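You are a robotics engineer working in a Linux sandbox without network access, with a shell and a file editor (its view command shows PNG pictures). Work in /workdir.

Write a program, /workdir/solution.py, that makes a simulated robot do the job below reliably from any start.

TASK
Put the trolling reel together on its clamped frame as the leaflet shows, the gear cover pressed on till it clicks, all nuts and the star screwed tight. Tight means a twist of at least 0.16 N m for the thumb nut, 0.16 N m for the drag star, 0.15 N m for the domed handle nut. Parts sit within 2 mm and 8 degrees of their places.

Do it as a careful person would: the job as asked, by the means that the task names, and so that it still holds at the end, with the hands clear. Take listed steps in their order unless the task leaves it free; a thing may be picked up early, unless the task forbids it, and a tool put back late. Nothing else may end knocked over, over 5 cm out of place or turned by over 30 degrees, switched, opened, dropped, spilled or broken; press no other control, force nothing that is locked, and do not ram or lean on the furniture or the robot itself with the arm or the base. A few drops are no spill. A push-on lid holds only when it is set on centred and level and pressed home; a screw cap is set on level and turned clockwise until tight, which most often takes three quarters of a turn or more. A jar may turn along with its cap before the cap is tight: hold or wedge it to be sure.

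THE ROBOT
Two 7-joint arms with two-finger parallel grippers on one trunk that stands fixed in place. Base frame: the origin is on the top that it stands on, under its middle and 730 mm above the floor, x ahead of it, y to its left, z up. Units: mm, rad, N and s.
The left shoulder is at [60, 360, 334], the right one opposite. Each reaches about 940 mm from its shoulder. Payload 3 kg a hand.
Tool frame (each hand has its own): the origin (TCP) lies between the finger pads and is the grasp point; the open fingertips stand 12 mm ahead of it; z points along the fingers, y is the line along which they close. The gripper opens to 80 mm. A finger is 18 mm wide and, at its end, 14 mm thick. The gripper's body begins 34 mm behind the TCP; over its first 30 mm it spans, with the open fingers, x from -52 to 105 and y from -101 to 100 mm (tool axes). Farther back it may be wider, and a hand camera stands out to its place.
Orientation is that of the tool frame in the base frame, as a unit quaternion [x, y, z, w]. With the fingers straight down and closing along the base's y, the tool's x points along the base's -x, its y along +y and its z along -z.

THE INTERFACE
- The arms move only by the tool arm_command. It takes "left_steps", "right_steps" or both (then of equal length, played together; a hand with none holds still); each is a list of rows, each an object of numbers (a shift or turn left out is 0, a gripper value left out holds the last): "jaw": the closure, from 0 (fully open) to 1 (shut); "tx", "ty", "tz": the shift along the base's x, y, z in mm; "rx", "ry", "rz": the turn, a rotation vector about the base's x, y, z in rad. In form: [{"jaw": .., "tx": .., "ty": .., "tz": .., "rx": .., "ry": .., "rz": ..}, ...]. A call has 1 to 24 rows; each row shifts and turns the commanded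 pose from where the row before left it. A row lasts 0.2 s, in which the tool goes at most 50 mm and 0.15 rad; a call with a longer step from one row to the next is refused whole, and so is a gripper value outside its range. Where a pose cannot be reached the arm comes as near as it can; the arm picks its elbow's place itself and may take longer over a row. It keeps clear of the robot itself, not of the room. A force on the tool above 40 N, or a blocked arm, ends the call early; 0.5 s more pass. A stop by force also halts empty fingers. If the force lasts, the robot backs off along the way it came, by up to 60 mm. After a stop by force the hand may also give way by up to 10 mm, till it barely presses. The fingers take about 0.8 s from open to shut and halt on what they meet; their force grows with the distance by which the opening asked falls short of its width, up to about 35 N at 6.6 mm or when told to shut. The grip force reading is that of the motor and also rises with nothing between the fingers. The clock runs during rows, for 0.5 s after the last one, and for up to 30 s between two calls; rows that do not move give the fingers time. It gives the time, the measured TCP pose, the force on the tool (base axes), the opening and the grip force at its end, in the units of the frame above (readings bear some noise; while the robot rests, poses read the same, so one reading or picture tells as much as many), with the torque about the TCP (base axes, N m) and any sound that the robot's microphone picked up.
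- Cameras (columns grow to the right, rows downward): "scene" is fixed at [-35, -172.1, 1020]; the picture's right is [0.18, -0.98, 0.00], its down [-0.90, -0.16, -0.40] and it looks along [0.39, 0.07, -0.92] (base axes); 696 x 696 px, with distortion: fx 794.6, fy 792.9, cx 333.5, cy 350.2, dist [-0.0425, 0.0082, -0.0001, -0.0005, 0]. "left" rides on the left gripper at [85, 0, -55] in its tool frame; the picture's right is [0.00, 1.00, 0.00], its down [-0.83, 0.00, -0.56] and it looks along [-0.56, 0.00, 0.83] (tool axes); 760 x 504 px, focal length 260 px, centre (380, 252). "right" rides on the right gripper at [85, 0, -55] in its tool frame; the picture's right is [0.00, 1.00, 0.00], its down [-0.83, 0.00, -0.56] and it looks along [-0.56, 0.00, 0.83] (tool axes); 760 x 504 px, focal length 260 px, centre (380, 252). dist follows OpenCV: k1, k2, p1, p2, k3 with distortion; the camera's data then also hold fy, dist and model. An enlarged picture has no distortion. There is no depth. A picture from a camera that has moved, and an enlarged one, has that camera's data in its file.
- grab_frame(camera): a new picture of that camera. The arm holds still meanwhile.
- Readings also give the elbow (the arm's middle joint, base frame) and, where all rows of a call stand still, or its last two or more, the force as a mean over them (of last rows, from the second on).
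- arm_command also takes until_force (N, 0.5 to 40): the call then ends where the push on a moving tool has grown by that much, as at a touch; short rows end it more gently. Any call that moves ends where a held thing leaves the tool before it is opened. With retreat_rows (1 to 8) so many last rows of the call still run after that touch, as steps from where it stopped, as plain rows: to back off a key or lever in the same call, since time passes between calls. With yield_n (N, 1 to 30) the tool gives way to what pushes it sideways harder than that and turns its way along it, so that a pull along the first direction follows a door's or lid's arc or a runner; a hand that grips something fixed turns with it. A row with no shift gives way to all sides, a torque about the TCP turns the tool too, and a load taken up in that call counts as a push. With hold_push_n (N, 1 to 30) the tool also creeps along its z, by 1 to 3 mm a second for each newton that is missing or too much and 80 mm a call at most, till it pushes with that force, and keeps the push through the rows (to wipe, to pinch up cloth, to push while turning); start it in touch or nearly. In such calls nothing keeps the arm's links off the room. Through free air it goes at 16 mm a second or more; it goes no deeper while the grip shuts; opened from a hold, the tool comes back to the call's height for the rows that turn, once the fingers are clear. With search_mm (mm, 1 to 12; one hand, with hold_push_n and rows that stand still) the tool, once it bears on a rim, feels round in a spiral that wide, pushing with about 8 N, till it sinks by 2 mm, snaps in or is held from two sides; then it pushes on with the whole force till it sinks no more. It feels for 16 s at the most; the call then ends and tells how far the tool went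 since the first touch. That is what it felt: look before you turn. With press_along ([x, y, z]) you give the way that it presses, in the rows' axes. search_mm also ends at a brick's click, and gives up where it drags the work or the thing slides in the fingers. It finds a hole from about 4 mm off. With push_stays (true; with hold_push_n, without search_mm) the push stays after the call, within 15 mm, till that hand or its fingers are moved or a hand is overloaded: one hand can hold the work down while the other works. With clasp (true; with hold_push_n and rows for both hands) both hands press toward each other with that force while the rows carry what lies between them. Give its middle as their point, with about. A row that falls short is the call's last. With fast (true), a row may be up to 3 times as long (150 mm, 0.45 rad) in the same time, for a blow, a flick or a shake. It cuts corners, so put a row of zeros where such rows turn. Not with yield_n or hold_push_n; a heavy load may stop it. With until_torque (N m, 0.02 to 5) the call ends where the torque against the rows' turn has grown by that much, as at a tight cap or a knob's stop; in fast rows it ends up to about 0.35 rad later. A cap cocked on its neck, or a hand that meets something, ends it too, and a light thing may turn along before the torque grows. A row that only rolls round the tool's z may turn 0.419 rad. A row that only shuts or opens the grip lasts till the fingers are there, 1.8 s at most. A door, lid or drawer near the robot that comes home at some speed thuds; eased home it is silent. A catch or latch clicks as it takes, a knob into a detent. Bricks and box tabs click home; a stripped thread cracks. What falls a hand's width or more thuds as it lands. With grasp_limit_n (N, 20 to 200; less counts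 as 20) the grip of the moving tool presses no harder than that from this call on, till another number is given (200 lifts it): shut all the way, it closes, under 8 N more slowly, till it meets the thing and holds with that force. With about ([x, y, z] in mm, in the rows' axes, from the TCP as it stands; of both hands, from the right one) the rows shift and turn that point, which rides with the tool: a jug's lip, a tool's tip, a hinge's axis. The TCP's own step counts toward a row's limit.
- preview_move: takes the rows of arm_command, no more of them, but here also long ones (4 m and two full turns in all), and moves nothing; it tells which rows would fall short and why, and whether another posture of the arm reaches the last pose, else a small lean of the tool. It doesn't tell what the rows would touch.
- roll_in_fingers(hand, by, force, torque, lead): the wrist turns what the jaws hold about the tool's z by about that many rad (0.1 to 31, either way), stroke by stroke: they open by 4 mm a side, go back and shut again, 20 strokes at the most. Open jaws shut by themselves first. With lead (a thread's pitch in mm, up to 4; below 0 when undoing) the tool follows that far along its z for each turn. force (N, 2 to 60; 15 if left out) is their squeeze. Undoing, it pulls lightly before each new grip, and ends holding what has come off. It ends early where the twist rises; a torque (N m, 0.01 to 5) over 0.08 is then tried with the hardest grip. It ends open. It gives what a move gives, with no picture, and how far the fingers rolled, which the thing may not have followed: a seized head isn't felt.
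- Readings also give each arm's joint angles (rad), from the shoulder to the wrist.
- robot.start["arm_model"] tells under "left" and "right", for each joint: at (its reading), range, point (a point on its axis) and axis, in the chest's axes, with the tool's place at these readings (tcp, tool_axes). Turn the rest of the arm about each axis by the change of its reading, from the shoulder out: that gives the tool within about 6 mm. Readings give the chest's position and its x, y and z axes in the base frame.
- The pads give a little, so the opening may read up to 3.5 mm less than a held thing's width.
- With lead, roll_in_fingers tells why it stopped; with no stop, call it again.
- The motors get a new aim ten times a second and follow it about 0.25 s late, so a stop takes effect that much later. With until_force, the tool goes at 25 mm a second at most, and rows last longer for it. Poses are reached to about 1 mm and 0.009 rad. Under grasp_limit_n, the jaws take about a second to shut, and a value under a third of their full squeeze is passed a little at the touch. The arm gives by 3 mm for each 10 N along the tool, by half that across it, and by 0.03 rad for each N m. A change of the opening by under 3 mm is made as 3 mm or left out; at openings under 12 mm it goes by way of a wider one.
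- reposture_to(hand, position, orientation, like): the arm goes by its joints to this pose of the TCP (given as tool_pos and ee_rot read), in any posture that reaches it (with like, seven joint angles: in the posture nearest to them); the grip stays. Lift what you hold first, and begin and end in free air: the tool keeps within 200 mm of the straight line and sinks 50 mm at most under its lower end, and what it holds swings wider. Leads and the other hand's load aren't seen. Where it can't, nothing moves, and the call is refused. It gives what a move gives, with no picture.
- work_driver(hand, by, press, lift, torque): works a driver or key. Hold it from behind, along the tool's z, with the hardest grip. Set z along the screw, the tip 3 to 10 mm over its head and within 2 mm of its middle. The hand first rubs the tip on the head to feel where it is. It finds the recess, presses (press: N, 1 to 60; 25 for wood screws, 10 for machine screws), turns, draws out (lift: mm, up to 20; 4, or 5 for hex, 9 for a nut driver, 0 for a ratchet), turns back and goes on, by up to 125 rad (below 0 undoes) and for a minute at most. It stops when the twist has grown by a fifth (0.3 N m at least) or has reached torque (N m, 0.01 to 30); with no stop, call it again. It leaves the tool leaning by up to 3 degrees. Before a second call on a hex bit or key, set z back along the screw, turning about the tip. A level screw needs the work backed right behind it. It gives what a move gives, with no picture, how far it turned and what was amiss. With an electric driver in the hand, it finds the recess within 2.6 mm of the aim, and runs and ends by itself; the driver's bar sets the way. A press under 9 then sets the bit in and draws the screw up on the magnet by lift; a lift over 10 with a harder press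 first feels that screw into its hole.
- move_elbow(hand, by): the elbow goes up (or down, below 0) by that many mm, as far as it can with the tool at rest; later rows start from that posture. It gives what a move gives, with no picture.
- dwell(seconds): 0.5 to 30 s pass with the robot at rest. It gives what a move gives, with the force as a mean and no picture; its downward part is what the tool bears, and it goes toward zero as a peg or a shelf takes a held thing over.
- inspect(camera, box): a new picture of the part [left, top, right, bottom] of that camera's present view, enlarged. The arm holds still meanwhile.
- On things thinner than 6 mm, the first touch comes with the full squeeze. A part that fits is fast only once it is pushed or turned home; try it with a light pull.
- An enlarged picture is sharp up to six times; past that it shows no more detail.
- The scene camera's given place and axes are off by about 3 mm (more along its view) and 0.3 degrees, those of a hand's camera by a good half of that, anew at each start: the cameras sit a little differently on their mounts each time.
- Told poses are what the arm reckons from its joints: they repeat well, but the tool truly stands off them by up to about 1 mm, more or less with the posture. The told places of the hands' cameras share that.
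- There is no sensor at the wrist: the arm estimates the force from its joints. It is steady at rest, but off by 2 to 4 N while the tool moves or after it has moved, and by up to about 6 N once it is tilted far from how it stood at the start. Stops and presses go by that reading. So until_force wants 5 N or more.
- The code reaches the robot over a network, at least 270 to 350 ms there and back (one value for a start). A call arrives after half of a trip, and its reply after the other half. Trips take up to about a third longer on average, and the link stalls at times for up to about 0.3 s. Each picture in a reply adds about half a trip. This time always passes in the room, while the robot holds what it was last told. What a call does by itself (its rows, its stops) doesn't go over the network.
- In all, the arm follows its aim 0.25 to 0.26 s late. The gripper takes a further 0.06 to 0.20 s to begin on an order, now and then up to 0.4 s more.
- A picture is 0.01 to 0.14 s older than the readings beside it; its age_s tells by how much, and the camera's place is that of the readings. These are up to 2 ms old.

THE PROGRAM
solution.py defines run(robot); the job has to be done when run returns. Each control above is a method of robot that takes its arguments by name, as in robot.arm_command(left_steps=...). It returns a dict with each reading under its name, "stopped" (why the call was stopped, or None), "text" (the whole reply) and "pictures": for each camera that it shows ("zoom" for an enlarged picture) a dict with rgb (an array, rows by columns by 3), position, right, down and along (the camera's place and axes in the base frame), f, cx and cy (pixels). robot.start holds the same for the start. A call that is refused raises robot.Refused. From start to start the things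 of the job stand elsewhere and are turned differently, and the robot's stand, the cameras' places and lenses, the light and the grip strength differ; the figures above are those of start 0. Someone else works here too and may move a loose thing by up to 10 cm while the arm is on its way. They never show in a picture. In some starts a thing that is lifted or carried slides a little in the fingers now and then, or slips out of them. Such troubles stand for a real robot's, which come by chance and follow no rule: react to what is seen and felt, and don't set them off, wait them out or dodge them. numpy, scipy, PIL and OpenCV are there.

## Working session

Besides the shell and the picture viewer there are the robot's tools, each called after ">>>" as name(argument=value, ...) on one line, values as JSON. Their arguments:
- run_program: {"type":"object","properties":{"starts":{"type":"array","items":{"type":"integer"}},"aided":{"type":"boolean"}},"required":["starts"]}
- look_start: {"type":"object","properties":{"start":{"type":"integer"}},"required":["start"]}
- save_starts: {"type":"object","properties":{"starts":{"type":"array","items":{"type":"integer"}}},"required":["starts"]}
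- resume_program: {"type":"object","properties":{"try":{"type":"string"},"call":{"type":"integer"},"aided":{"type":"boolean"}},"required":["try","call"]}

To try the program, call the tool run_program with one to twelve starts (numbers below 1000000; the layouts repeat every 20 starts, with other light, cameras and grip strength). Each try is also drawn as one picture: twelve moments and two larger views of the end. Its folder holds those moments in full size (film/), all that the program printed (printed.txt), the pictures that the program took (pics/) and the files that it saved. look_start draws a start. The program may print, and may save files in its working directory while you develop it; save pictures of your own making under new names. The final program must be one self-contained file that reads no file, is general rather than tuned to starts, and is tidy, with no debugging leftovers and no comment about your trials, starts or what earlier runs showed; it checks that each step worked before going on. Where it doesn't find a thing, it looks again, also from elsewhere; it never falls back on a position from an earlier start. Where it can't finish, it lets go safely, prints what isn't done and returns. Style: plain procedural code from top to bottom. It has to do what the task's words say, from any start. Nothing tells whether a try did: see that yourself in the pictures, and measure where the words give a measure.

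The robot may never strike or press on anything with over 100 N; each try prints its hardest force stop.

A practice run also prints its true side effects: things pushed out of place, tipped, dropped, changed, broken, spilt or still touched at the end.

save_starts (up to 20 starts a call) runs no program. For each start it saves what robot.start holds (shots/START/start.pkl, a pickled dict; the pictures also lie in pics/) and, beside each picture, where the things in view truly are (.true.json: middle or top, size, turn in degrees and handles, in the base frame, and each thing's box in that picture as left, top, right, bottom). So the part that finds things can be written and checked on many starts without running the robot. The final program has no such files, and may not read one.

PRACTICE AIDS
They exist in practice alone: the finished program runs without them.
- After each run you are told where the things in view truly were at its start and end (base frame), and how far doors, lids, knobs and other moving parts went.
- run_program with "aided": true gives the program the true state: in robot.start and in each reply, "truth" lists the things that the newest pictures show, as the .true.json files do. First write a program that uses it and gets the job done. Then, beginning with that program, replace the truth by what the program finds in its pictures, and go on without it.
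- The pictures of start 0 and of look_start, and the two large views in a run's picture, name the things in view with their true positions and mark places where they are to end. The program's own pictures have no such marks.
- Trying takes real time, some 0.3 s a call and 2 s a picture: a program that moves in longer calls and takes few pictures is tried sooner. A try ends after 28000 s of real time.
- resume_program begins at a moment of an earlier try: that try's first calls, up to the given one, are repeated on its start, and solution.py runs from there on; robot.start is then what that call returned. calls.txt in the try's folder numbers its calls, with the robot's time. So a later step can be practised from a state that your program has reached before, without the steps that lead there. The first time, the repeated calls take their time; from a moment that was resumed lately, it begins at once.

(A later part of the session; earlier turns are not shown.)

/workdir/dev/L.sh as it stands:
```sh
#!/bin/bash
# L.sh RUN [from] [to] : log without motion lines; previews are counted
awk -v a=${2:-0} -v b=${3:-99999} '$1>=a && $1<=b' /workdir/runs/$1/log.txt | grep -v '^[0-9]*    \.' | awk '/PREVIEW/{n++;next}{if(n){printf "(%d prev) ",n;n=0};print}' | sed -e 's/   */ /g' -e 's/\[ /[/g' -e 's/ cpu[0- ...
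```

```bash
cd /workdir && cat dev/src/d_arm.py
```

```text
# ---------------------------------------------------------------------------------------------------- the arm

HANDS = ("right", "left")
CAMERA = np.array([[0, -0.8266, -0.5628, 85], [1, 0, 0, 0], [0, -0.5628, 0.8266, -55], [0, 0, 0, 1]])
HAND_BOXES = [((-21, -101, -64), (21, 101, -34)), ((-32, -103, -104), (32, 103, -50)), ((-52, -22, -104), (-21, 22, -45)),
              ((32, -8, -92), (70, 8, -58)), ((66, -14, -80), (105, 14, -36))]
FINGER_BOXES = [((-9, 0, -8), (9, 14, 12)), ((-10.5, 5, -20), (10.5, 20, -8)), ((-10.5, 5, -34), (10.5, 27, -20))]
HAND_CORNERS = np.array([(0, -100, -70), (0, 100, -70), (100, 0, -60), (0, 0, 0)])
MARGINS = (1, 2, 4, 8, 16)  # clearances that a pose is graded by


def call(name, **given):
    try:
        reply = getattr(job.robot, name)(**given)
    except job.robot.Refused as reason:
        raise Setback(f"the robot refused: {reason}") from None
    if "left_tool_pos" in reply:
        job.readings = reply
    job.clicked |= "snap" in reply["text"].partition("heard:")[2].partition("\n")[0]
    return reply


def reading(name):
    return np.array(job.readings[f"{job.hand}_{name}"], float)


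def tool():
    pose = shift(*(reading("tool_pos") + job.biases[job.hand]))
    pose[:3, :3] = Rotation.from_quat(reading("ee_rot")).as_matrix()
    return pose


def other_hand():
    return HANDS[1 - HANDS.index(job.hand)]


def shoulder(hand):
    return np.add(job.arms[hand]["point"][0], job.chest)


def nearest_hand(point):
    return min(HANDS, key=lambda hand: norm(shoulder(hand) - point))


def chain(joints):
    """For rows of joint angles: the joints' axes, points on them and the tool's poses."""
    arm = job.arms[job.hand]
    poses = np.tile(shift(*job.chest), (len(joints), 1, 1))
    axes, points = [], []
    for angles, axis, point in zip((joints - arm["at"]).T, unit(np.array(arm["axis"])), np.array(arm["point"])):
        axes.append(poses[:, :3, :3] @ axis)
        points.append(poses[:, :3, :3] @ point + poses[:, :3, 3])
        step = np.tile(np.eye(4), (len(joints), 1, 1))
        step[:, :3, :3] = Rotation.from_rotvec(np.outer(angles, axis)).as_matrix()
        step[:, :3, 3] = point - step[:, :3, :3] @ point
        poses = poses @ step
    home = shift(*arm["tcp"])
    home[:3, :3] = np.transpose(arm["tool_axes"])
    return np.stack(axes, 1), np.stack(points, 1), poses @ home


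def postures(poses):
    """Joint angles with the elbow up for tool poses, and whether they reach them with some travel to spare.

    The elbow may fold a little past its limit here, as the robot makes up for that by swinging it aside.
    """
    poses = np.reshape(poses, (-1, 4, 4))
    side = 1 if job.hand == "right" else -1
    wrist = poses[:, :3, 3] - 207 * poses[:, :3, 2] - shoulder(job.hand)
    bearing = np.arctan2(wrist[:, 1], wrist[:, 0])
    joints = np.tile([0, 0.1, 0, 2.1, 0, 0.9, 0], (len(poses), 1))
    joints[:, 0] = side * bearing
    joints[:, 6] = side * (bearing - np.arctan2(-poses[:, 0, 1], poses[:, 1, 1]))
    for _ in range(20):
        axes, points, reached = chain(joints)
        error = np.c_[(poses - reached)[:, :3, 3] / 300,
                      Rotation.from_matrix(poses[:, :3, :3] @ reached[:, :3, :3].transpose(0, 2, 1)).as_rotvec(),
                      -joints[:, 2]]
        slopes = np.concatenate([np.cross(axes, reached[:, None, :3, 3] - points) / 300, axes,
                                 np.tile(np.eye(7)[:, 2:3], (len(poses), 1, 1))], 2)
        step = np.linalg.solve(slopes @ slopes.transpose(0, 2, 1) + 1e-3 * np.eye(7), slopes @ error[..., None])[..., 0]
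        joints += step / np.maximum(1, np.abs(step).max(1, keepdims=True) / 0.5)
    low, high = np.transpose(job.arms[job.hand]["range"])
    middle = (low[6] + high[6]) / 2
    joints[:, 6] = middle + wrapped(joints[:, 6] - middle)
    inside = (joints > low + [0.1, 0.1, 0, 0.35, 1.0, 0.7, 0.08]) & (joints < high - [0.1, 0.1, 0, -0.06, 1.0, 0.1, 0.08])
    return joints, inside.all(1) & (norm(error) < 0.01)


def box_skin(low, high, spacing):
    points = grid(*[np.linspace(a, b, int(np.ceil((b - a) / spacing)) + 1) for a, b in zip(low, high)])
    return points[((points == low) | (points == high)).any(1)]


def finger_boxes(opening, spared=0.0):
    """The boxes of both fingers, without a layer of their inner sides. A pair of openings gives all that they sweep."""
    boxes = np.array(FINGER_BOXES, float)
    boxes[..., 1] = boxes[..., 1].clip(spared) + np.divide(opening, 2)
    return np.sort(np.vstack([boxes, boxes * [1, -1, 1]]), 1)


HAND_POINTS = np.vstack([box_skin(*box, 6) for box in HAND_BOXES] + [prism(-160, -104, circle(45)).edges[::2, 0]])


def update_maps(without=None):
    """Draws the obstacle maps anew from the fixtures and the parts, each widened by its margin."""
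    job.heights = job.fixed.copy()
    for part in job.parts + job.reel:
        if part is not without:
            points = body(part)
            np.maximum.at(job.heights, cells(points), points[:, 2])
    job.maps = {margin: widened(np.maximum(job.heights, job.unseen), margin) for margin in MARGINS}
    job.link_maps = {}
    for hand in HANDS:
        (foot_x, foot_y), others = cells(shoulder(hand)), job.maps[16].copy()
        others[:foot_x + 56, foot_y - 60:foot_y + 60] = 0  # the arm keeps its links off its own foot by itself
        job.link_maps[hand] = cv2.dilate(others, np.ones((41, 41)))


def headroom(heights, poses, points):
    """How far the lowest of the points stays above the height map, for each pose."""
    gaps = []
    for some in np.array_split(poses, 1 + len(poses) // 64):
        world = points @ some[:, :3, :3].transpose(0, 2, 1) + some[:, None, :3, 3]
        gaps.append((world[..., 2] - heights[cells(world)]).min(1))
    return np.concatenate(gaps)


def arm_clear(poses, joints):
    """In which of the poses the arm's links pass all obstacles, and arm and hand keep away from the other shoulder."""
    points = chain(joints)[1]
    links = np.stack([poses[:, :3, 3] - 210 * poses[:, :3, 2]]
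                     + [points[:, 3] + share * (points[:, 4] - points[:, 3]) for share in (0.25, 0.5, 0.75, 1)], 1)
    corners = HAND_CORNERS @ poses[:, :3, :3].transpose(0, 2, 1) + poses[:, None, :3, 3]
    ahead, beside, above = np.moveaxis(links - shoulder(other_hand()), 2, 0)
    return ((links[..., 2] - job.link_maps[job.hand][cells(links)] > 60).all(1)
            & (np.hypot(ahead / np.interp(above, (-100, -15), (180, 240)), beside / 185) > 1).all(1)
            & (norm((corners - shoulder(other_hand())) * [1, 1, 0.8]) > 160).all(1))


def clearance(poses, joints, opening, load=None):
    """The widest of MARGINS by which hand, arm and load pass all obstacles in each pose, or 0."""
    free = arm_clear(poses, joints)
    grade = np.zeros(len(poses))
    for margin in MARGINS:
        fingers = np.vstack([box_skin(*box, 4) for box in finger_boxes(opening, min(margin + 1.5, 13))])
        for shape, above in ((fingers, -0.6 if margin < 16 else 8), (HAND_POINTS, min(margin, 8)), (load, min(margin, 8))):
            if shape is not None and free.any():
                free[free] = headroom(job.maps[margin], poses[free], shape) > above
        grade[free] = margin
    return grade


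def nearness(poses, other, distance, angle):
    """Which of the poses lie near the other one, which are turned like it and which are pitched like it."""
    return [norm(poses[:, :3, column] - other[:3, column]) < most for column, most in ((3, distance), (0, angle), (2, 0.1))]


def graded(poses, opening, load=None):
    """The postures for an array of poses of any shape, and their clearances, which are 0 out of reach."""
    flat = np.reshape(poses, (-1, 4, 4))
    joints, reached = postures(flat)
    for hand, barred in job.barred:
        reached &= (hand != job.hand) | ~np.all(nearness(flat, barred, 25, 0.35), 0)
    grade = np.zeros(len(flat))
    if reached.any():
        grade[reached] = clearance(flat[reached], joints[reached], opening, load)
    return joints.reshape(*np.shape(poses)[:-2], 7), grade.reshape(np.shape(poses)[:-2])


def effort(poses, joints):
    """A cost for going to each pose. It grows with the joints' travel, near the elbow's limits and with each failure near that pose."""
    cost = np.abs(joints - reading("joint angles")).max(1) / 4 + 6 * (0.75 - joints[:, 3]).clip(0) + 30 * (joints[:, 3] - 2.9).clip(0)
    for hand, failed in job.failures:
        near, turned_alike, pitched_alike = nearness(poses, failed, 60, 0.6)
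        cost += (hand == job.hand) * near * (1 + 3 * turned_alike * (1 + pitched_alike))
    return cost


def row_count(start, goal, pace=48.0, twist=0.145):
    move, spin = difference(start, goal)
    return max(norm(move) / pace, norm(spin) / twist)


def rows_between(start, goal, pace=48.0, twist=0.145):
    count = max(1, int(np.ceil(row_count(start, goal, pace, twist))))
    return [dict(zip(("tx", "ty", "tz", "rx", "ry", "rz"), np.hstack(difference(start, goal)) / count)) for _ in range(count)]


def rows_down(depth, pace):
    return rows_between(np.eye(4), shift(z=-depth), pace)


def jaw_row(opening):
    return {"jaw": 1 - min(opening, 80) / 80}


def play(rows, **how):
    """Runs rows of any number. The reply is that of the last call; a stop ends them."""
    for first in range(0, len(rows), 24):
        reply = call("arm_command", **{job.hand + "_steps": rows[first:first + 24]}, **how)
        if reply["stopped"]:
            break
    return reply


def checked(reply):
    if reply["stopped"]:
        raise Setback(f"the hand was stopped: {reply['stopped']}")


def settle(goal):
    """Takes the tool straight to a pose nearby, and corrects it till it is there."""
    for share in (1, 0.6, 0.5):
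        checked(play([{key: share * value for key, value in row.items()} for row in rows_between(tool(), goal)]))
        move, spin = difference(tool(), goal)
        if norm(move[:2]) < 0.6 and norm(spin) < 0.009:
            break
    if norm(move) > 3 or norm(spin) > 0.04:
        raise Setback("the hand fell short of its pose")


def corners(pose, joints, height):
    """Poses at the height over the given one, with their postures: right above it first, then aside and turned a little."""
    if pose[2, 3] >= height:
        return [(pose, joints)]
    point = pose[:3, 3]
    away, out = [unit((point - shoulder(hand)) * [1, 1, 0]) for hand in (nearest_hand(point), job.hand)]
    asides = [0 * away] + [far * way for far in (20, 45, 80, 130) for way in (away, unit(away + [1, 0, 0]), -out)]
    poses = np.array([shift(*(aside + [0, 0, height - point[2]])) @ turned_about(point, (0, 0, yaw)) @ pose
                      for yaw in (0, 0.5, -0.5) for aside in asides])
    found, reached = postures(poses)
    reached &= (np.abs(found[:, 6] - joints[6]) < 2) & arm_clear(poses, found)
    return list(zip(poses[reached], found[reached]))


def swing(first, last):
    """The tool's poses, about a row apart, while the joints go evenly from one posture to another."""
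    poses = chain(np.linspace(first, last, 21))[2]
    count = 20 * max(row_count(*pair) for pair in zip(poses, poses[1:]))
    return list(chain(np.linspace(first, last, int(1.1 * count) + 2)[1:])[2])


def passable_share(poses):
    """The share of the way through the poses that the robot itself finds it can go."""
    poses = [tool(), poses[0], *poses[1:-2][::1 + len(poses) // 20], *poses[-2:]]
    rows = [rows_between(*pair, 4000, 4)[0] for pair in zip(poses, poses[1:])]
    trouble = call("preview_move", **{job.hand + "_steps": rows})["text"].partition("fall short: row")[2]
    if "no clear posture" in trouble:
        job.barred.append((job.hand, poses[-1]))
        raise Setback("the hand cannot reach its goal")
    return (int(trouble.replace(",", " ").split()[0]) - 1) / len(rows) if trouble else 1


def route(start, goal, opening, load):
    """The lowest clear way up, across by the joints and down: the poses from its first corner to its second."""
    def clear(poses, joints, width):
        aside = [norm(poses[:, :2, 3] - end[:2, 3]) + 100 * norm(poses[:, :3, 0] - end[:3, 0]) for end in (start, goal)]
        return (clearance(poses, joints, width, load) >= np.select([aside[0] < 5, np.minimum(*aside) < 30], [0, 1], margin)).all()

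    def legs(end, joints, width):
        return (pair for pair in corners(end, joints, height)[:12] if clear(np.linspace(end, pair[0], 20), np.linspace(joints, pair[1], 20), width))

    (first, last), reached = postures([start, goal])
    if not reached[0] or abs(first[6] - reading("joint angles")[6]) > 2:
        first = reading("joint angles")
    lowest, previews = 0, 0
    if norm(goal[:2, 3] - start[:2, 3]) > 130:  # a long way also passes over parts that may have been moved into it
        lowest = max([body(part)[:, 2].max() for part in job.parts] + [45]) + 12 + (15 if load is None else load[:, 2].max())
    for margin, height in product((16, 4), lowest + np.array([0, 40, 70, 110, 150, 190, 230, 280, 340, 400])):
        ups, downs = legs(start, first, reading("grip_width")), legs(goal, last, opening)
        up, down = next(ups, None), next(downs, None)
        while up and down and previews < 40:
            sweep = np.linspace(up[1], down[1], 8 + int(40 * np.abs(down[1] - up[1]).max()))
            if not clear(chain(sweep)[2], sweep, opening):
                break
            across = [up[0], *swing(up[1], down[1])[:-1], down[0]]
            share, previews = passable_share([*across, goal]), previews + 1
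            if share == 1:
                return across
            up, down = (next(ups, None), down) if share < 0.5 else (up, next(downs, None))
    raise Setback("there is no clear way for the hand")


def raise_elbow():
    if chain(postures(tool())[0])[1][0, 3, 2] - reading("elbow")[2] > 30:
        checked(call("move_elbow", hand=job.hand, by=300))


def travel(goal, opening=None):
    """Takes the tool to a pose by a clear way, with what it holds. Empty fingers go to the opening as it sets off."""
    job.aim, start = goal, tool()
    load = placed(inverse(job.held.grip), thinned(SHAPES[job.held.part.kind].skin, 3)) if job.held else None
    poses = route(start, goal, opening or reading("grip_width"), load)
    rows = rows_between(start, poses[0]) if poses[0][2, 3] > start[2, 3] else []
    if opening and abs(opening - reading("grip_width")) > 2:
        rows.append(jaw_row(opening))
    if rows:
        checked(play(rows))
    checked(play([row for pair in zip(poses, poses[1:]) for row in rows_between(*pair)]))
    raise_elbow()
    if row_count(tool(), poses[-1]) > 0.1:
        settle(poses[-1])
    if poses[-1][2, 3] > goal[2, 3]:
        checked(play(rows_between(tool(), goal)))


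def travel_to_best(poses, costs, opening=None, margin=4):
    """Goes to the cheapest of the poses that the hand can get to, and gives its number."""
    joints, grade = graded(poses, opening or reading("grip_width"))
    for _ in range(6):
        total = np.where(grade >= margin, costs + effort(poses, joints) + 8 / np.maximum(grade, 1), np.inf)
        if np.isinf(total.min()):
            break
        try:
            travel(poses[total.argmin()], opening)
            return total.argmin()
        except Setback:
            job.failures.append((job.hand, job.aim))
            grade[total.argmin()] = 0
            if job.readings["stopped"]:
                raise
    raise Setback("the hand found no place to go to")


def park():
    """Takes the working hand out of the way, to its own side, and farther back if the frame stands close to its shoulder."""
    side, foot = 1 if job.hand == "left" else -1, shoulder(job.hand)[:2]
    places = [(115, 600, 350)] * int(norm(job.frame[:2, 3] - foot) < 350) + [(bearing, 400, 400) for bearing in (85, 70, 55, 40, 25)]
    poses = [shift(*foot, height) @ turn(z=side * bearing * DEG) @ shift(x=out) @ downward(0) for bearing, out, height in places]
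    travel_to_best(np.array(poses), 2.0 * np.arange(len(poses)), margin=16)


def use(hand):
    if hand != job.hand:
        park()
        job.hand = hand
```

```bash
cd /workdir && cat dev/src/c_find.py; W=170 dev/L.sh 035_start126 | grep -n -E "SETBACK|STEP" | cut -c1-170 | head -50
```

```text
# ---------------------------------------------------------------------------------------------------- finding parts

CELL, LEVEL, WAYS = 2.0, 4.0, 6  # the edge volume's cell, the step between its levels and its number of directions
SURE = 0.72  # a close fit with this score leaves no doubt
FLOORS = np.array([0, 8, 16, 24])  # heights over the base of a search that a part may rest at


def flattened(view, corner, size, cell, height):
    """The view as it would lie on a level plane, with x down the rows, and where it covers that plane."""
    into = inverse(eye_of(view)) @ shift(*corner, height)
    lens = np.array([[view.f, 0, view.centre[0]], [0, view.f, view.centre[1]], [0, 0, 1]])
    warp = lens @ np.c_[cell * into[:3, 1], cell * into[:3, 0], into[:3, 3]]
    level = int(np.clip(np.log2(cell * view.f / (eye_of(view)[2, 3] - height)), 0, 3))
    warp[:2] /= 2 ** level
    source, how = view.levels[level], cv2.INTER_LINEAR | cv2.WARP_INVERSE_MAP
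    covered = cv2.warpPerspective(np.ones(source.shape[:2], np.uint8), warp, tuple(size[::-1]), flags=how)
    return cv2.warpPerspective(source, warp, tuple(size[::-1]), flags=how, borderMode=cv2.BORDER_REPLICATE), covered


def edge_volume(views, corner, size, base, levels):
    """For each level from the base up, direction and cell: how well the views agree that an edge runs there."""
    layers, border = [], 90
    for view in [view for view in views if eye_of(view)[2, 3] > base + 20]:
        eye, start = eye_of(view)[:3, 3] - [0, 0, base], corner - border
        flat, covered = flattened(view, start, 2 * size + 2 * border, CELL / 2, base)
        flat = cv2.GaussianBlur(BRIGHTNESS[flat], (0, 0), 0.6)
        slopes = [cv2.Sobel(flat, -1, *order) / 4 for order in ((0, 1), (1, 0))]
        xx, xy, yy = [np.einsum("ijk,ijk->ij", slopes[a], slopes[b]) for a, b in ((0, 0), (0, 1), (1, 1))]
        strengths = [np.sqrt(np.abs(xx * np.sin(way) ** 2 - xy * np.sin(2 * way) + yy * np.cos(way) ** 2))
                     for way in np.linspace(0, np.pi, WAYS, endpoint=False, dtype=np.float32)]
        away = norm(start + CELL * grid(*map(np.arange, size + border)) - eye[:2]).reshape(size + border) / eye[2]
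        weight = 255 * cv2.erode(covered, np.ones((5, 5)))[::2, ::2] / (1 + away ** 2) ** 3
        maps = [(strength - strengths[way - WAYS // 2] - cv2.GaussianBlur(strength, (0, 0), 2.5) / 2).clip(0) ** 2
                for way, strength in enumerate(strengths)]
        maps = [cv2.dilate(square / (square + 0.12 ** 2), np.ones((3, 3)))[::2, ::2] * weight for square in maps]
        layers.append((eye, np.array([*maps, weight]).astype(np.uint8)))
    volume = np.zeros((levels, WAYS, *size), np.uint8)
    for level in range(levels):
        total = np.zeros((WAYS + 1, *size), np.float32)
        for eye, maps in layers:
            scale = eye[2] / max(eye[2] - level * LEVEL, 1)
            offset = ((scale - 1) * (corner - eye[:2]) + border) / CELL
            warp = np.array([[scale, 0, offset[1]], [0, scale, offset[0]]])
            for summed, source in zip(total, maps):
                summed += cv2.warpAffine(source, warp, tuple(size[::-1]), flags=cv2.INTER_LINEAR | cv2.WARP_INVERSE_MAP)
        volume[level] = 255 * total[:-1] / (total[-1] + 5)
    return volume


def rests(kind, dropped):
    """The ways a part may rest on the plane z = 0 with its middle over the origin, in groups of all its turns."""
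    shape, leans = SHAPES[kind], [(lean, 0) for lean in LYING.get(kind, ())]
    step = min(20 * DEG, 4 / shape.radius)
    if dropped:
        leans = list(product((25, 55, 90), range(0, PERIODS.get(kind, 1), 90)))
        leans += [] if kind in REVERSIBLE else [(180 - lean, side) for lean, side in [(0, 0), *leans] if lean < 90]
    for lean, side in [(0, 0), *leans]:
        period = (360 if lean % 180 else PERIODS.get(kind, 1)) * DEG
        pose = turn(y=lean * DEG) @ turn(z=side * DEG) @ shift(*-shape.middle)
        pose[2, 3] -= placed(pose, shape.skin)[:, 2].min()
        yield [turn(z=yaw) @ pose for yaw in np.linspace(0, period, int(np.ceil(period / step)), endpoint=False)]


def hunches(kind, dropped, volume, corner, base, floors, count):
    """The poses in which the part's edges, as seen from above, find most support in the volume."""
    shape, size = SHAPES[kind], np.array(volume.shape[2:])
    pad = int(shape.radius / CELL) + 2
    under = cells(corner + CELL * grid(*map(np.arange, size)).reshape(*size, 2))
    supports = np.where(job.ground > 45, 0, job.heights if dropped else job.fixed.clip(0, 19))
    lowest, highest = -widened(-job.ground, 4)[under] - base, widened(supports, 0.7 * shape.radius)[under] - base
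    floors = {floor: fits for floor in floors if (fits := (lowest < floor + 4) & (highest > floor - 4)).any()}
    for poses in rests(kind, dropped):
        edges = seen_edges(shape, placed(inverse(poses[0]), [1, 1, 300]))
        edges = edges[np.abs(unit(edges[:, 1]) @ poses[0][2, :3]) < 0.5]
        edges = edges[np.linspace(0, len(edges) - 1, min(len(edges), 64)).astype(int)]
        poses = [(shift(z=floor) @ pose, fits) for pose in poses for floor, fits in floors.items()]
        best, which = np.zeros(size, np.uint16), np.zeros(size, np.uint16)
        for number, (pose, fits) in enumerate(poses):
            along = edges[:, 1] @ pose[:3, :3].T
            ways = np.rint(np.arctan2(along[:, 1], along[:, 0]) / np.pi * WAYS).astype(int) % WAYS
            total = np.zeros(size + 2 * pad, np.uint16)
            for (x, y, level), way in zip(np.rint(placed(pose, edges[:, 0]) / [CELL, CELL, LEVEL]).astype(int), ways):
                total[pad - x:pad - x + size[0], pad - y:pad - y + size[1]] += volume[min(level, len(volume) - 1), way]
            total = total[pad:-pad, pad:-pad] * fits
            which[total > best] = number
            best = np.maximum(best, total)
        for _ in range(count):
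            spot = np.unravel_index(best.argmax(), best.shape)
            if best[spot]:
                yield shift(*(corner + CELL * np.array(spot)), base) @ poses[which[spot]][0]
            cv2.circle(best, (int(spot[1]), int(spot[0])), 5, 0, -1)


def in_sight(point, eyes, heights):
    """From which of the eyes nothing on the height map hides the point."""
    rays = point + np.linspace(0.2, 1, 40)[:, None, None] * (eyes - point)
    return (rays[..., 2] > heights[cells(rays)] - 6).all(0)


def best_views(views, point, count):
    """The views that show the point largest and most nearly from above."""
    def merit(view):
        local = placed(inverse(eye_of(view)), point)
        upward = unit(eye_of(view)[:3, 3] - point)[2]
        shown = local[2] > 0 and in_picture(view, pixels(view, local), 8) and in_sight(point, eye_of(view)[None, :3, 3], job.heights)[0]
        return shown * upward * view.f / norm(local)

    return [view for view in sorted(views, key=merit)[:-count - 1:-1] if merit(view) > 0]


def agreement(shape, pose, views, slack, others=()):
    """From 0 to 1: how well the shape's edges lie on those of the views, in every direction alike."""
    matched, total = np.zeros(4), np.full(4, 1e-6)
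    for view in views:
        edges = edges_in(view, shape, pose, others)
        if len(edges) > 5:
            found = probe(view, pose, edges, 2 * slack)
            worth = (found.worth * np.exp(-0.5 * (found.misses / slack) ** 2)).max(1)
            runs = edges[:, 1] @ pose[:3, :3].T @ eye_of(view)[:3, :3]
            lengthwise = (pose[:3, 1] @ eye_of(view)[:3, :3])[:2] @ [1, 1j]
            ways = np.rint(np.angle(runs[:, :2] @ [1, 1j] * np.conj(lengthwise)) * 4 / np.pi).astype(int) % 4
            matched += np.bincount(ways, found.lengths * worth, 4)
            total += np.bincount(ways, found.lengths, 4)
    return np.exp(np.average(np.log(matched / total + 0.02), weights=np.sqrt(total)))


def refined(kind, pose, views, spread, reaches, others=(), axes=np.eye(3)):
    """Fits a part, first coarsely and then with its teeth. Gives its pose and how well that matches."""
    shape = SHAPES[kind]
    if kind in TEETH and pose[2, 2] > 0.8:
        count, shape = TEETH[kind]
        pose, reaches = fit(shape, pose, views, spread, reaches[:-1], others, axes), (1.0, 0.7)
        pose = max((pose @ turn(z=step * np.pi / 2 / count) for step in range(4)),
                   key=lambda tried: agreement(shape, tried, views, 0.4, others))
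    pose = fit(shape, pose, views, spread, reaches, others, axes)
    return pose, agreement(shape, pose, views, 0.5, others)


def likeness(kind, pose, views):
    """From 0 to 1: how far the part has its colour, for which glare may stand, and the dark spots on the end that shows."""
    shape, alike = SHAPES[kind], []
    for view in views:
        into = inverse(eye_of(view)) @ pose
        end = unit(inverse(into)[:3, 3] - shape.middle)[2]
        spots = [spot for spot in DARK_SPOTS.get(kind, []) if kind == "handle" or end * np.sign(spot[2] - shape.middle[2]) > 0.5]
        seen = colours(view, pixels(view, placed(into, [*spots, *shape.skin[::3]]))[None])[0].astype(float)
        red, green, blue = np.median(seen, axis=0)
        coldest, warmest, darkest, brightest = TINTS[kind]
        warmth, brightness = (red - blue) / (red + blue + 10), max(red, green, blue)
        tinted = np.clip(1 + 6 * min(warmth - coldest, warmest - warmth), brightness > 235, 1) * (darkest <= brightness < brightest)
        spotted = 0.6 + 0.4 * (seen[:len(spots)].max() < 90) if spots else 1 if pose[2, 2] > 0.8 else 0.85
        alike.append((0.5 + 0.5 * tinted) * spotted)
    return np.mean(alike)


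def texture(kind, pose, views):
    """From 0 to 1: how far a drum shows smooth ends in close views, and ribs along its side if it has them."""
    if kind not in DRUMS:
        return 1
    radius, low, high, ribbed = DRUMS[kind]
    angles, rows, up = np.arange(0, 2 * np.pi, 0.35 / radius), np.linspace(0, 1, 5)[:, None, None], np.array([0, 0, 1])
    ring = np.c_[np.cos(angles), np.sin(angles), 0 * angles]
    bands = [(radius * ring + (low + 2 + (high - low - 4) * rows) * up, ring, high - low, ribbed)]
    bands += [((0.74 + 0.1 * rows) * radius * ring + z * up, way * up, radius / 2, False) for z, way in ((low, -1), (high, 1))]
    matched = total = 1e-6
    for view, (points, normals, width, ribs) in product(views, bands):
        into = inverse(eye_of(view)) @ pose
        spots, facing = pixels(view, placed(into, points)), (unit(inverse(into)[:3, 3] - points[2]) * normals).sum(1)
        weights = width * facing * (facing > 0.3) * in_picture(view, spots[2])
        for other, place in view.blockers:
            weights *= ~hidden(other, placed(inverse(place) @ pose, points[2]), placed(inverse(place), eye_of(view)[:3, 3]))
        seen = BRIGHTNESS[colours(view, spots)].mean(2)
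        fine = seen - sum(np.roll(seen, step, 1) for step in range(-3, 4)) / 7
        rough, alike = [(pairs.mean(0) * weights).sum() / (weights.sum() + 1e-6) for pairs in (fine * fine, fine[1:] * fine[:-1])]
        matched += weights.sum() * (np.clip(alike / (rough + 1e-4) / 0.8, 0, 1) if ribs else 1 / (1 + (rough / 0.13 ** 2) ** 2))
        total += weights.sum()
    return 0.4 + 0.6 * matched / total


def sunk(points):
    """How deep the lowest of the points lie in the table or the furniture."""
    return np.percentile((job.ground[cells(points)] - points[:, 2]).clip(0), 95)


def footing(kind, pose):
    """From 0 to 1: how well the part in this pose rests on something without reaching into it. On a leaflet it is only drawn."""
    x, y, _ = placed(inverse(job.frame) @ pose, SHAPES[kind].middle)
    if kind != "stand" and x > LEAFLET_FOOT + 8 and any(front < y < back for front, back in LEAFLETS):
        return 0
    points = placed(pose, SHAPES[kind].skin)
    afloat = max((points[:, 2] - job.maps[4][cells(points)]).min(), 0)
    buried = np.median(points[:, 2] - job.heights[cells(points)]) < -1.5
    return (0.7 + 0.3 / (1 + (afloat / 4) ** 4)) / (1 + (sunk(points) / 4) ** 4) * (0.3 if buried else 1)


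def candidates(kinds, views, low, high, base=0, count=0, dropped=()):
    """Poses that parts of these kinds may have between two corners of the table, each with its score, the best first.

    With a count, that many are tried for each rest; without, two for each rest and floor. Dropped kinds may lie any way.
    """
    size, found = np.ceil((high - low) / CELL).astype(int), []
    tallest = max(2 * SHAPES[kind].radius for kind in kinds)
    volume = edge_volume(views, low, size, base, int(min(tallest + max(FLOORS), 104) / LEVEL) + 1)
    for kind in kinds:
        searches = [(FLOORS, COUNTS.get(kind, 1) - 1 + count)] if count else [([floor], 2) for floor in FLOORS]
        lean = 0.15 if kind in dropped else 0.07
        for pose in [pose for search in searches for pose in hunches(kind, kind in dropped, volume, low, base, *search)]:
            near = best_views(views, placed(pose, SHAPES[kind].middle), 4)
            if near:
                pose, score = refined(kind, pose, near, [3, 3, 1.5, lean, lean, 0.1], (4, 2, 1.2))
                score *= likeness(kind, pose, near) * footing(kind, pose)
                found.append(SimpleNamespace(kind=kind, pose=pose, score=score, dropped=kind in dropped))
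    return sorted(found, key=lambda part: -part.score)


def body(part):
    return placed(part.pose, SHAPES[part.kind].skin)


def middle_of(part):
    return placed(part.pose, SHAPES[part.kind].middle)


def overlap(first, second):
    """Whether two parts would take up the same room."""
    ground = [{tuple(cell) for cell in np.rint(body(part)[:, :2] / 3)} for part in (first, second)]
    return len(ground[0] & ground[1]) > 0.25 * min(map(len, ground))


def chosen(found, known=()):
    """The best candidates that fit together with the known parts, no more of a kind than there are."""
    parts = list(known)
    for part in sorted(found, key=lambda part: -part.score * SHAPES[part.kind].radius ** 0.2):
        if sum(other.kind == part.kind for other in parts) < COUNTS.get(part.kind, 1) and not any(overlap(part, other) for other in parts):
            parts.append(part)
    return parts


def judged(kind, seed, views, lean):
    """The part as fitted to close views from the seed, with its score. A pose that is let to lean scores less than a level one."""
    radius = SHAPES[kind].radius
    pose, score = refined(kind, seed, views, [3, 3, 3, lean, lean, max(lean, 0.2)], (np.clip(radius / 6, 3, 8), 3, 1.5, 0.6))
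    score *= likeness(kind, pose, views) * footing(kind, pose) * texture(kind, pose, views)
    return SimpleNamespace(kind=kind, pose=pose, score=score * (1 if lean < 0.01 else 0.97 if radius > 30 else 0.88))


def pinned_down(kind, views, part, reach):
    """The part of this kind that fits close views best near where a part was seen.

    As long as none fits well, the best fits are shaken about at random and fitted again.
    """
    shape, point, chance = SHAPES[kind], middle_of(part), np.random.default_rng(0)
    base = max(8 * round(body(part)[:, 2].min() / 8) - 16, 0)
    found = candidates([kind], views, point[:2] - reach - shape.radius, point[:2] + reach + shape.radius, base, 0, [kind] * part.dropped)
    poses = [other.pose for other in found if norm(middle_of(other) - point) < reach + 10]
    fits = [judged(kind, part.pose, views, 0.15)]
    for end in (1, 0, -1):  # upright, lying and upside down
        for pose in [pose for pose in poses if int(pose[2, 2] / 0.8) == end][:2]:
            middle = placed(pose, shape.middle)
            if end:
                level = turned_about(middle, np.cross(pose[:3, 2], [0, 0, end])) @ pose
                level = turned_about(middle, np.cross(level[:3, 2], [0, 0, end])) @ level
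                seeds = [(level, 0.003)] + [(turned_about(middle, (0.25 * np.cos(way), 0.25 * np.sin(way), 0)) @ level, 0.15)
                                            for way in np.arange(6) * 60 * DEG] + [(pose, 0.15)]
            else:
                seeds = [(turned_about(middle, (0, 0, way)) @ pose, 0.1) for way in np.arange(8) * 45 * DEG]
            fits += [judged(kind, seed, views, lean) for seed, lean in seeds]
    for spin, move in [(2, 3), (0.5, 3), (2, 1), (0.15, 1.5)] * int(750 / shape.radius):
        fits.sort(key=lambda other: -other.score)
        if fits[0].score < SURE:
            other = fits[int(chance.random() ** 3 * min(len(fits), 20))]
            shaken = shift(*chance.normal(0, move, 3)) @ turned_about(middle_of(other), chance.normal(0, spin, 3))
            fits.append(judged(kind, shaken @ other.pose, views, 0.3))
    return max(fits, key=lambda other: other.score)
10:230 SETBACK clear_the_way clear_the_way/fetch/set_aside/travel/travel : the hand was stopped: stopped in row 13 (right hand): the held thing left the tool; the command
19:334 == STEP 0 foot call 150
33:506 == STEP 1 pillar call 219
41:572 == STEP 2 pillar call 254
49:637 == STEP 3 spool call 287
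57:711 == STEP 4 head plate call 320
65:793 == STEP 5 thumb nut call 352
77:1262 == STEP 6 thumb nut call 518
87:1550 == STEP 7 thumb nut call 630
97:1779 == STEP 8 main gear call 738
102:1818 SETBACK do_step do_step/bring/<genexpr>/fetch/take/take/check_hold : the main gear is not in the hand as it should be
112:1926 == STEP 9 pinion call 805
117:1959 SETBACK do_step do_step/bring/<genexpr>/fetch/put_on : the pinion does not go on
129:2030 == STEP 10 black washer call 866
137:2093 == STEP 11 steel washer call 901
142:2128 SETBACK do_step do_step/bring/<genexpr>/fetch/put_on/travel/travel : the hand was stopped: stopped in row 6 (right hand): the held thing left the tool; the comma
152:2228 == STEP 12 sleeve call 973
160:2292 == STEP 13 cover call 1006
174:2424 == STEP 14 star call 1078
184:2656 == STEP 15 handle call 1170
192:2719 == STEP 16 domed nut call 1204
195:2735 SETBACK do_step do_step/bring/<genexpr>/fetch/examine : the domed nut is not where it was seen
201:2794 SETBACK do_step do_step/bring/<genexpr>/fetch/examine : the domed nut is not where it was seen
209:2909 SETBACK do_step do_step/bring/make_room : the hand cannot get at the domed nut
215:3007 SETBACK do_step do_step/bring/<genexpr>/fetch/examine : the domed nut is not where it was seen
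223:3126 SETBACK do_step do_step/bring/make_room : the hand cannot get at the domed nut
229:3229 SETBACK do_step do_step/bring/<genexpr>/fetch/examine : the domed nut is not where it was seen
237:3342 SETBACK do_step do_step/bring/make_room : the hand cannot get at the domed nut
243:3448 SETBACK do_step do_step/bring/<genexpr>/fetch/examine : the domed nut is not where it was seen
251:3570 SETBACK do_step do_step/bring/make_room : the hand cannot get at the domed nut
257:3679 SETBACK do_step do_step/bring/<genexpr>/fetch/examine : the domed nut is not where it was seen
265:3805 SETBACK do_step do_step/bring/make_room : the hand cannot get at the domed nut
271:3897 SETBACK do_step do_step/bring/<genexpr>/fetch/examine : the domed nut is not where it was seen
278:4013 SETBACK do_step do_step/bring/<genexpr>/fetch/examine : the domed nut is not where it was seen
284:4102 SETBACK do_step do_step/bring/<genexpr>/fetch/examine : the domed nut is not where it was seen
291:4196 SETBACK do_step do_step/bring/<genexpr>/fetch/examine : the domed nut is not where it was seen
297:4278 SETBACK do_step do_step/bring/<genexpr>/fetch/examine : the domed nut is not where it was seen
304:4396 SETBACK do_step do_step/bring/<genexpr>/fetch/examine : the domed nut is not where it was seen
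310:4473 SETBACK do_step do_step/bring/<genexpr>/fetch/examine : the domed nut is not where it was seen
317:4577 SETBACK do_step do_step/bring/<genexpr>/fetch/examine : the domed nut is not where it was seen
323:4655 SETBACK do_step do_step/bring/<genexpr>/fetch/examine : the domed nut is not where it was seen
```

```bash
cd /workdir && W=220 dev/L.sh 035_start126 0 335; echo ...; W=220 dev/L.sh 035_start126 2290 2915
```

```text
24 find_frame [343.2 -424.1 -0. ] y-0.4 t0.0[0.42, 0.2, 0.32, 0.27, 0.24]
(3 prev) 72 calibrate left [340. -425.7 -0. ] y-0.5 t0.0 mount[0.3 1. -2.3] s0.80
120 calibrate right [341.6 -425.6 -0. ] y-0.4 t0.0 mount[0.9 0.4 -4.2] s0.92
158 survey handle(232,-770)0.65 spool(452,-732)0.63 sleeve(151,-640)0.85 black(352,-301)0.77 cover(108,-530)0.66 head(446,-566)0.53 thumb(499,-167)0.66 steel(264,-239)0.61 domed(210,-443)0.63 star(332,-661)0.53 thumb(240
158 TRUTH
158 plan_for domed nut right yaw270 pitch38 open36 cost29.2 spot[300.4 -615.3 8.1]
200 examine domed nut [209.5 -443.6 0. ] y-1.9 t0.1 up1.0 [0.74] o1
200 plan_for domed nut right yaw270 pitch45 open36 cost28.0 spot[300.4 -615.3 8.1]
225 take domed nut hover0.77 all0.77 d[0.1 0. -1.2] w20.5/21.4
230 SETBACK clear_the_way clear_the_way/fetch/set_aside/travel/travel : the hand was stopped: stopped in row 13 (right hand): the held thing left the tool; the commanded pose is now the measured one
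234 recover lost[('domed nut', array([207.5, -552.7, 118.3]))]
249 hunt domed nut at[207.5 -552.7 118.3] True [127.2 -531.8 32.1]up1.0 0.75 TRUTH thumb nut[238.0, -299.0, 15.0]y-28.0t0; thumb nut[459.0, -259.0, 15.0]y-43.0t0; thumb nut[496.0, -166.0, 7.0]y-173.0t0;
249 plan_for pinion right yaw15 pitch10 open30 cost20.8 spot[300.4 -615.3 8. ]
287 examine pinion [234.9 -492.6 0. ] y5.3 t0.0 up1.0 [1.0] o2
287 plan_for pinion right yaw30 pitch10 open30 cost20.7 spot[300.4 -615.3 8. ]
314 take pinion hover1.01 all0.98 d[-0. 0.1 -0.8] w14.8/16.4
324 has_slid pinion False d[0.2 0.8 -0.7] r[-0.2 -0. 0.2] tight0.92 loose0.92 d[0.9 0.8 -1.2] r[-0.2 0.5 0.3] o3
334 set_aside pinion [300. -615.8 8.6] y-90.1 t0.0
334 == STEP 0 foot call 150
334 plan_for foot right yaw90 pitch38 open34 cost30.6 spot[254.7 -685.1 8. ]
...
2292 seen_on_reel sleeve off[-0.5 0.4 -0.9] [371.1 -425.4 111.1] y56.5 t0.1 s0.85 next0.55 o54 white spacer sleeve[370.0, -425.0, 119.0]y-98.0t0;
2292 do_step DONE sleeve real4256
2292 == STEP 13 cover call 1006
2292 plan_for cover right yaw105 pitch38 open80 cost18.6 spot[413.3 -610.3 8. ]
2307 examine cover [96.8 -527.6 0.1] y171.6 t0.2 up1.0 [0.74] o55
2307 plan_for cover right yaw105 pitch38 open80 cost18.7 spot[414.6 -600.2 8. ]
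2324 take cover hover0.78 all0.72 d[-0.1 0.1 -0.5] w68.6/70.3
2329 has_slid cover False d[-0.2 0.8 0.4] r[-0.8 -1.2 1.9] tight0.82 loose0.82 d[-1.2 0.2 0.5] r[0.4 -3.1 2.8] o56
2340 set_aside cover [415. -600.6 7.4] y135.1 t0.0
2340 plan_for cover right yaw-12 pitch0 open68 cost8.2 spotNone
2351 examine cover [415.8 -601.3 8.4] y134.5 t0.1 up1.0 [0.86] o57
2351 plan_for cover right yaw-12 pitch0 open68 cost8.4 spotNone
2373 take cover hover0.94 all0.85 d[-0.1 -0.1 -0.2] w53.3/54.6
2384 has_slid cover False d[-1.5 -0.5 -0.2] r[0.2 0.6 1. ] tight0.80 loose0.88 d[-2.6 -0.4 0.4] r[0.6 0.2 -0.8] o58
2410 seen_on_reel cover off[0.5 -0.4 1.2] [372.2 -426.2 96.7] y1.2 t2.5 s0.72 next0.37 o59 gear cover[361.0, -426.0, 108.0]y-87.0t4;
2424 do_step DONE cover real4515
2424 == STEP 14 star call 1078
2424 plan_for star right yaw0 pitch10 open58 cost8.0 spotNone
2435 examine star [331.3 -660.3 14.8] y29.5 t0.0 up1.0 [0.86] o60
2435 plan_for star right yaw240 pitch10 open58 cost7.9 spotNone
2451 take star hover0.85 all0.86 d[0.1 -0. 0. ] w46.4/44.4
2457 has_slid star False d[-0.6 -0.2 0.1] r[0.3 2.3 0.4] tight0.80 loose0.87 d[-0.7 -0.3 0.4] r[0.6 4.2 0.7] o61
2480 seen_on_reel star off[0.5 -0.1 -0.1] [372.1 -425.8 133.9] y104.3 t0.4 s0.85 next0.39 o62 drag star[370.0, -425.0, 139.0]y-15.0t0;
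2644 screw star right pitch0 sweep240 tight=True
2656 seen_on_reel star off[-0.2 0.2 -5.8] [371.5 -425.6 128.2] y145.6 t0.2 s0.84 next0.54 o63 drag star[370.0, -425.0, 133.0]y-34.0t0;
2656 do_step DONE star real5346
2656 == STEP 15 handle call 1170
2656 plan_for handle right yaw270 pitch0 open30 cost6.9 spotNone
2671 examine handle [233.1 -769.8 8.8] y44.0 t0.1 up1.0 [0.8] o64
2671 plan_for handle right yaw270 pitch0 open30 cost5.8 spotNone
2690 take handle hover0.82 all0.80 d[-0.1 0. 0.1] w14.9/16.0
2698 has_slid handle False d[0.6 -1.1 1.1] r[0.2 -0.5 0.6] tight0.66 loose0.78 d[2.8 -1.3 -0.2] r[0.1 -0. 0.3] o65
2719 seen_on_reel handle off[-0.5 0.1 -0.9] [371.2 -425.7 141.6] y179.7 t0.7 s0.78 next0.50 o66 reel handle[370.0, -425.0, 156.0]y-90.0t0;
2719 do_step DONE handle real5472
2719 == STEP 16 domed nut call 1204
2719 plan_for domed nut right yaw285 pitch38 open36 cost13.7 spotNone
2735 best domed nut [123.3 -527.9 31.3] y-127.4 t27.4 [0.03] o67
2735 SETBACK do_step do_step/bring/<genexpr>/fetch/examine : the domed nut is not where it was seen
2748 recover lost[]
2782 survey domed(511,-123)0.34
2782 TRUTH steel washer[370.0, -425.0, 110.0]y0.0t180;
2782 plan_for domed nut right yaw0 pitch-52 open36 cost13.8 spotNone
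2794 best domed nut [508.5 -119.3 10.1] y137.7 t16.3 [0.24] o68
2794 SETBACK do_step do_step/bring/<genexpr>/fetch/examine : the domed nut is not where it was seen
2811 recover lost[]
2850 survey domed(292,-375)0.42
2850 TRUTH steel washer[370.0, -425.0, 110.0]y0.0t180;
2870 hunt domed nut at[341.6 -425.6 -0. ] True [333.8 -404.5 102.3]up1.0 0.52 TRUTH thumb nut[349.0, -375.0, 101.0]y19.0t0; thumb nut[349.0, -475.0, 101.0]y-28.0t0; thumb nut[289.0, -425.0, 101.0]y-168.0t0;
2870 plan_for domed nut NONE
2909 examine domed nut* [333.8 -403.8 93.8] y-2.9 t0.1 up1.0 [0.78] o69
2909 plan_for domed nut NONE
2909 SETBACK do_step do_step/bring/make_room : the hand cannot get at the domed nut
```

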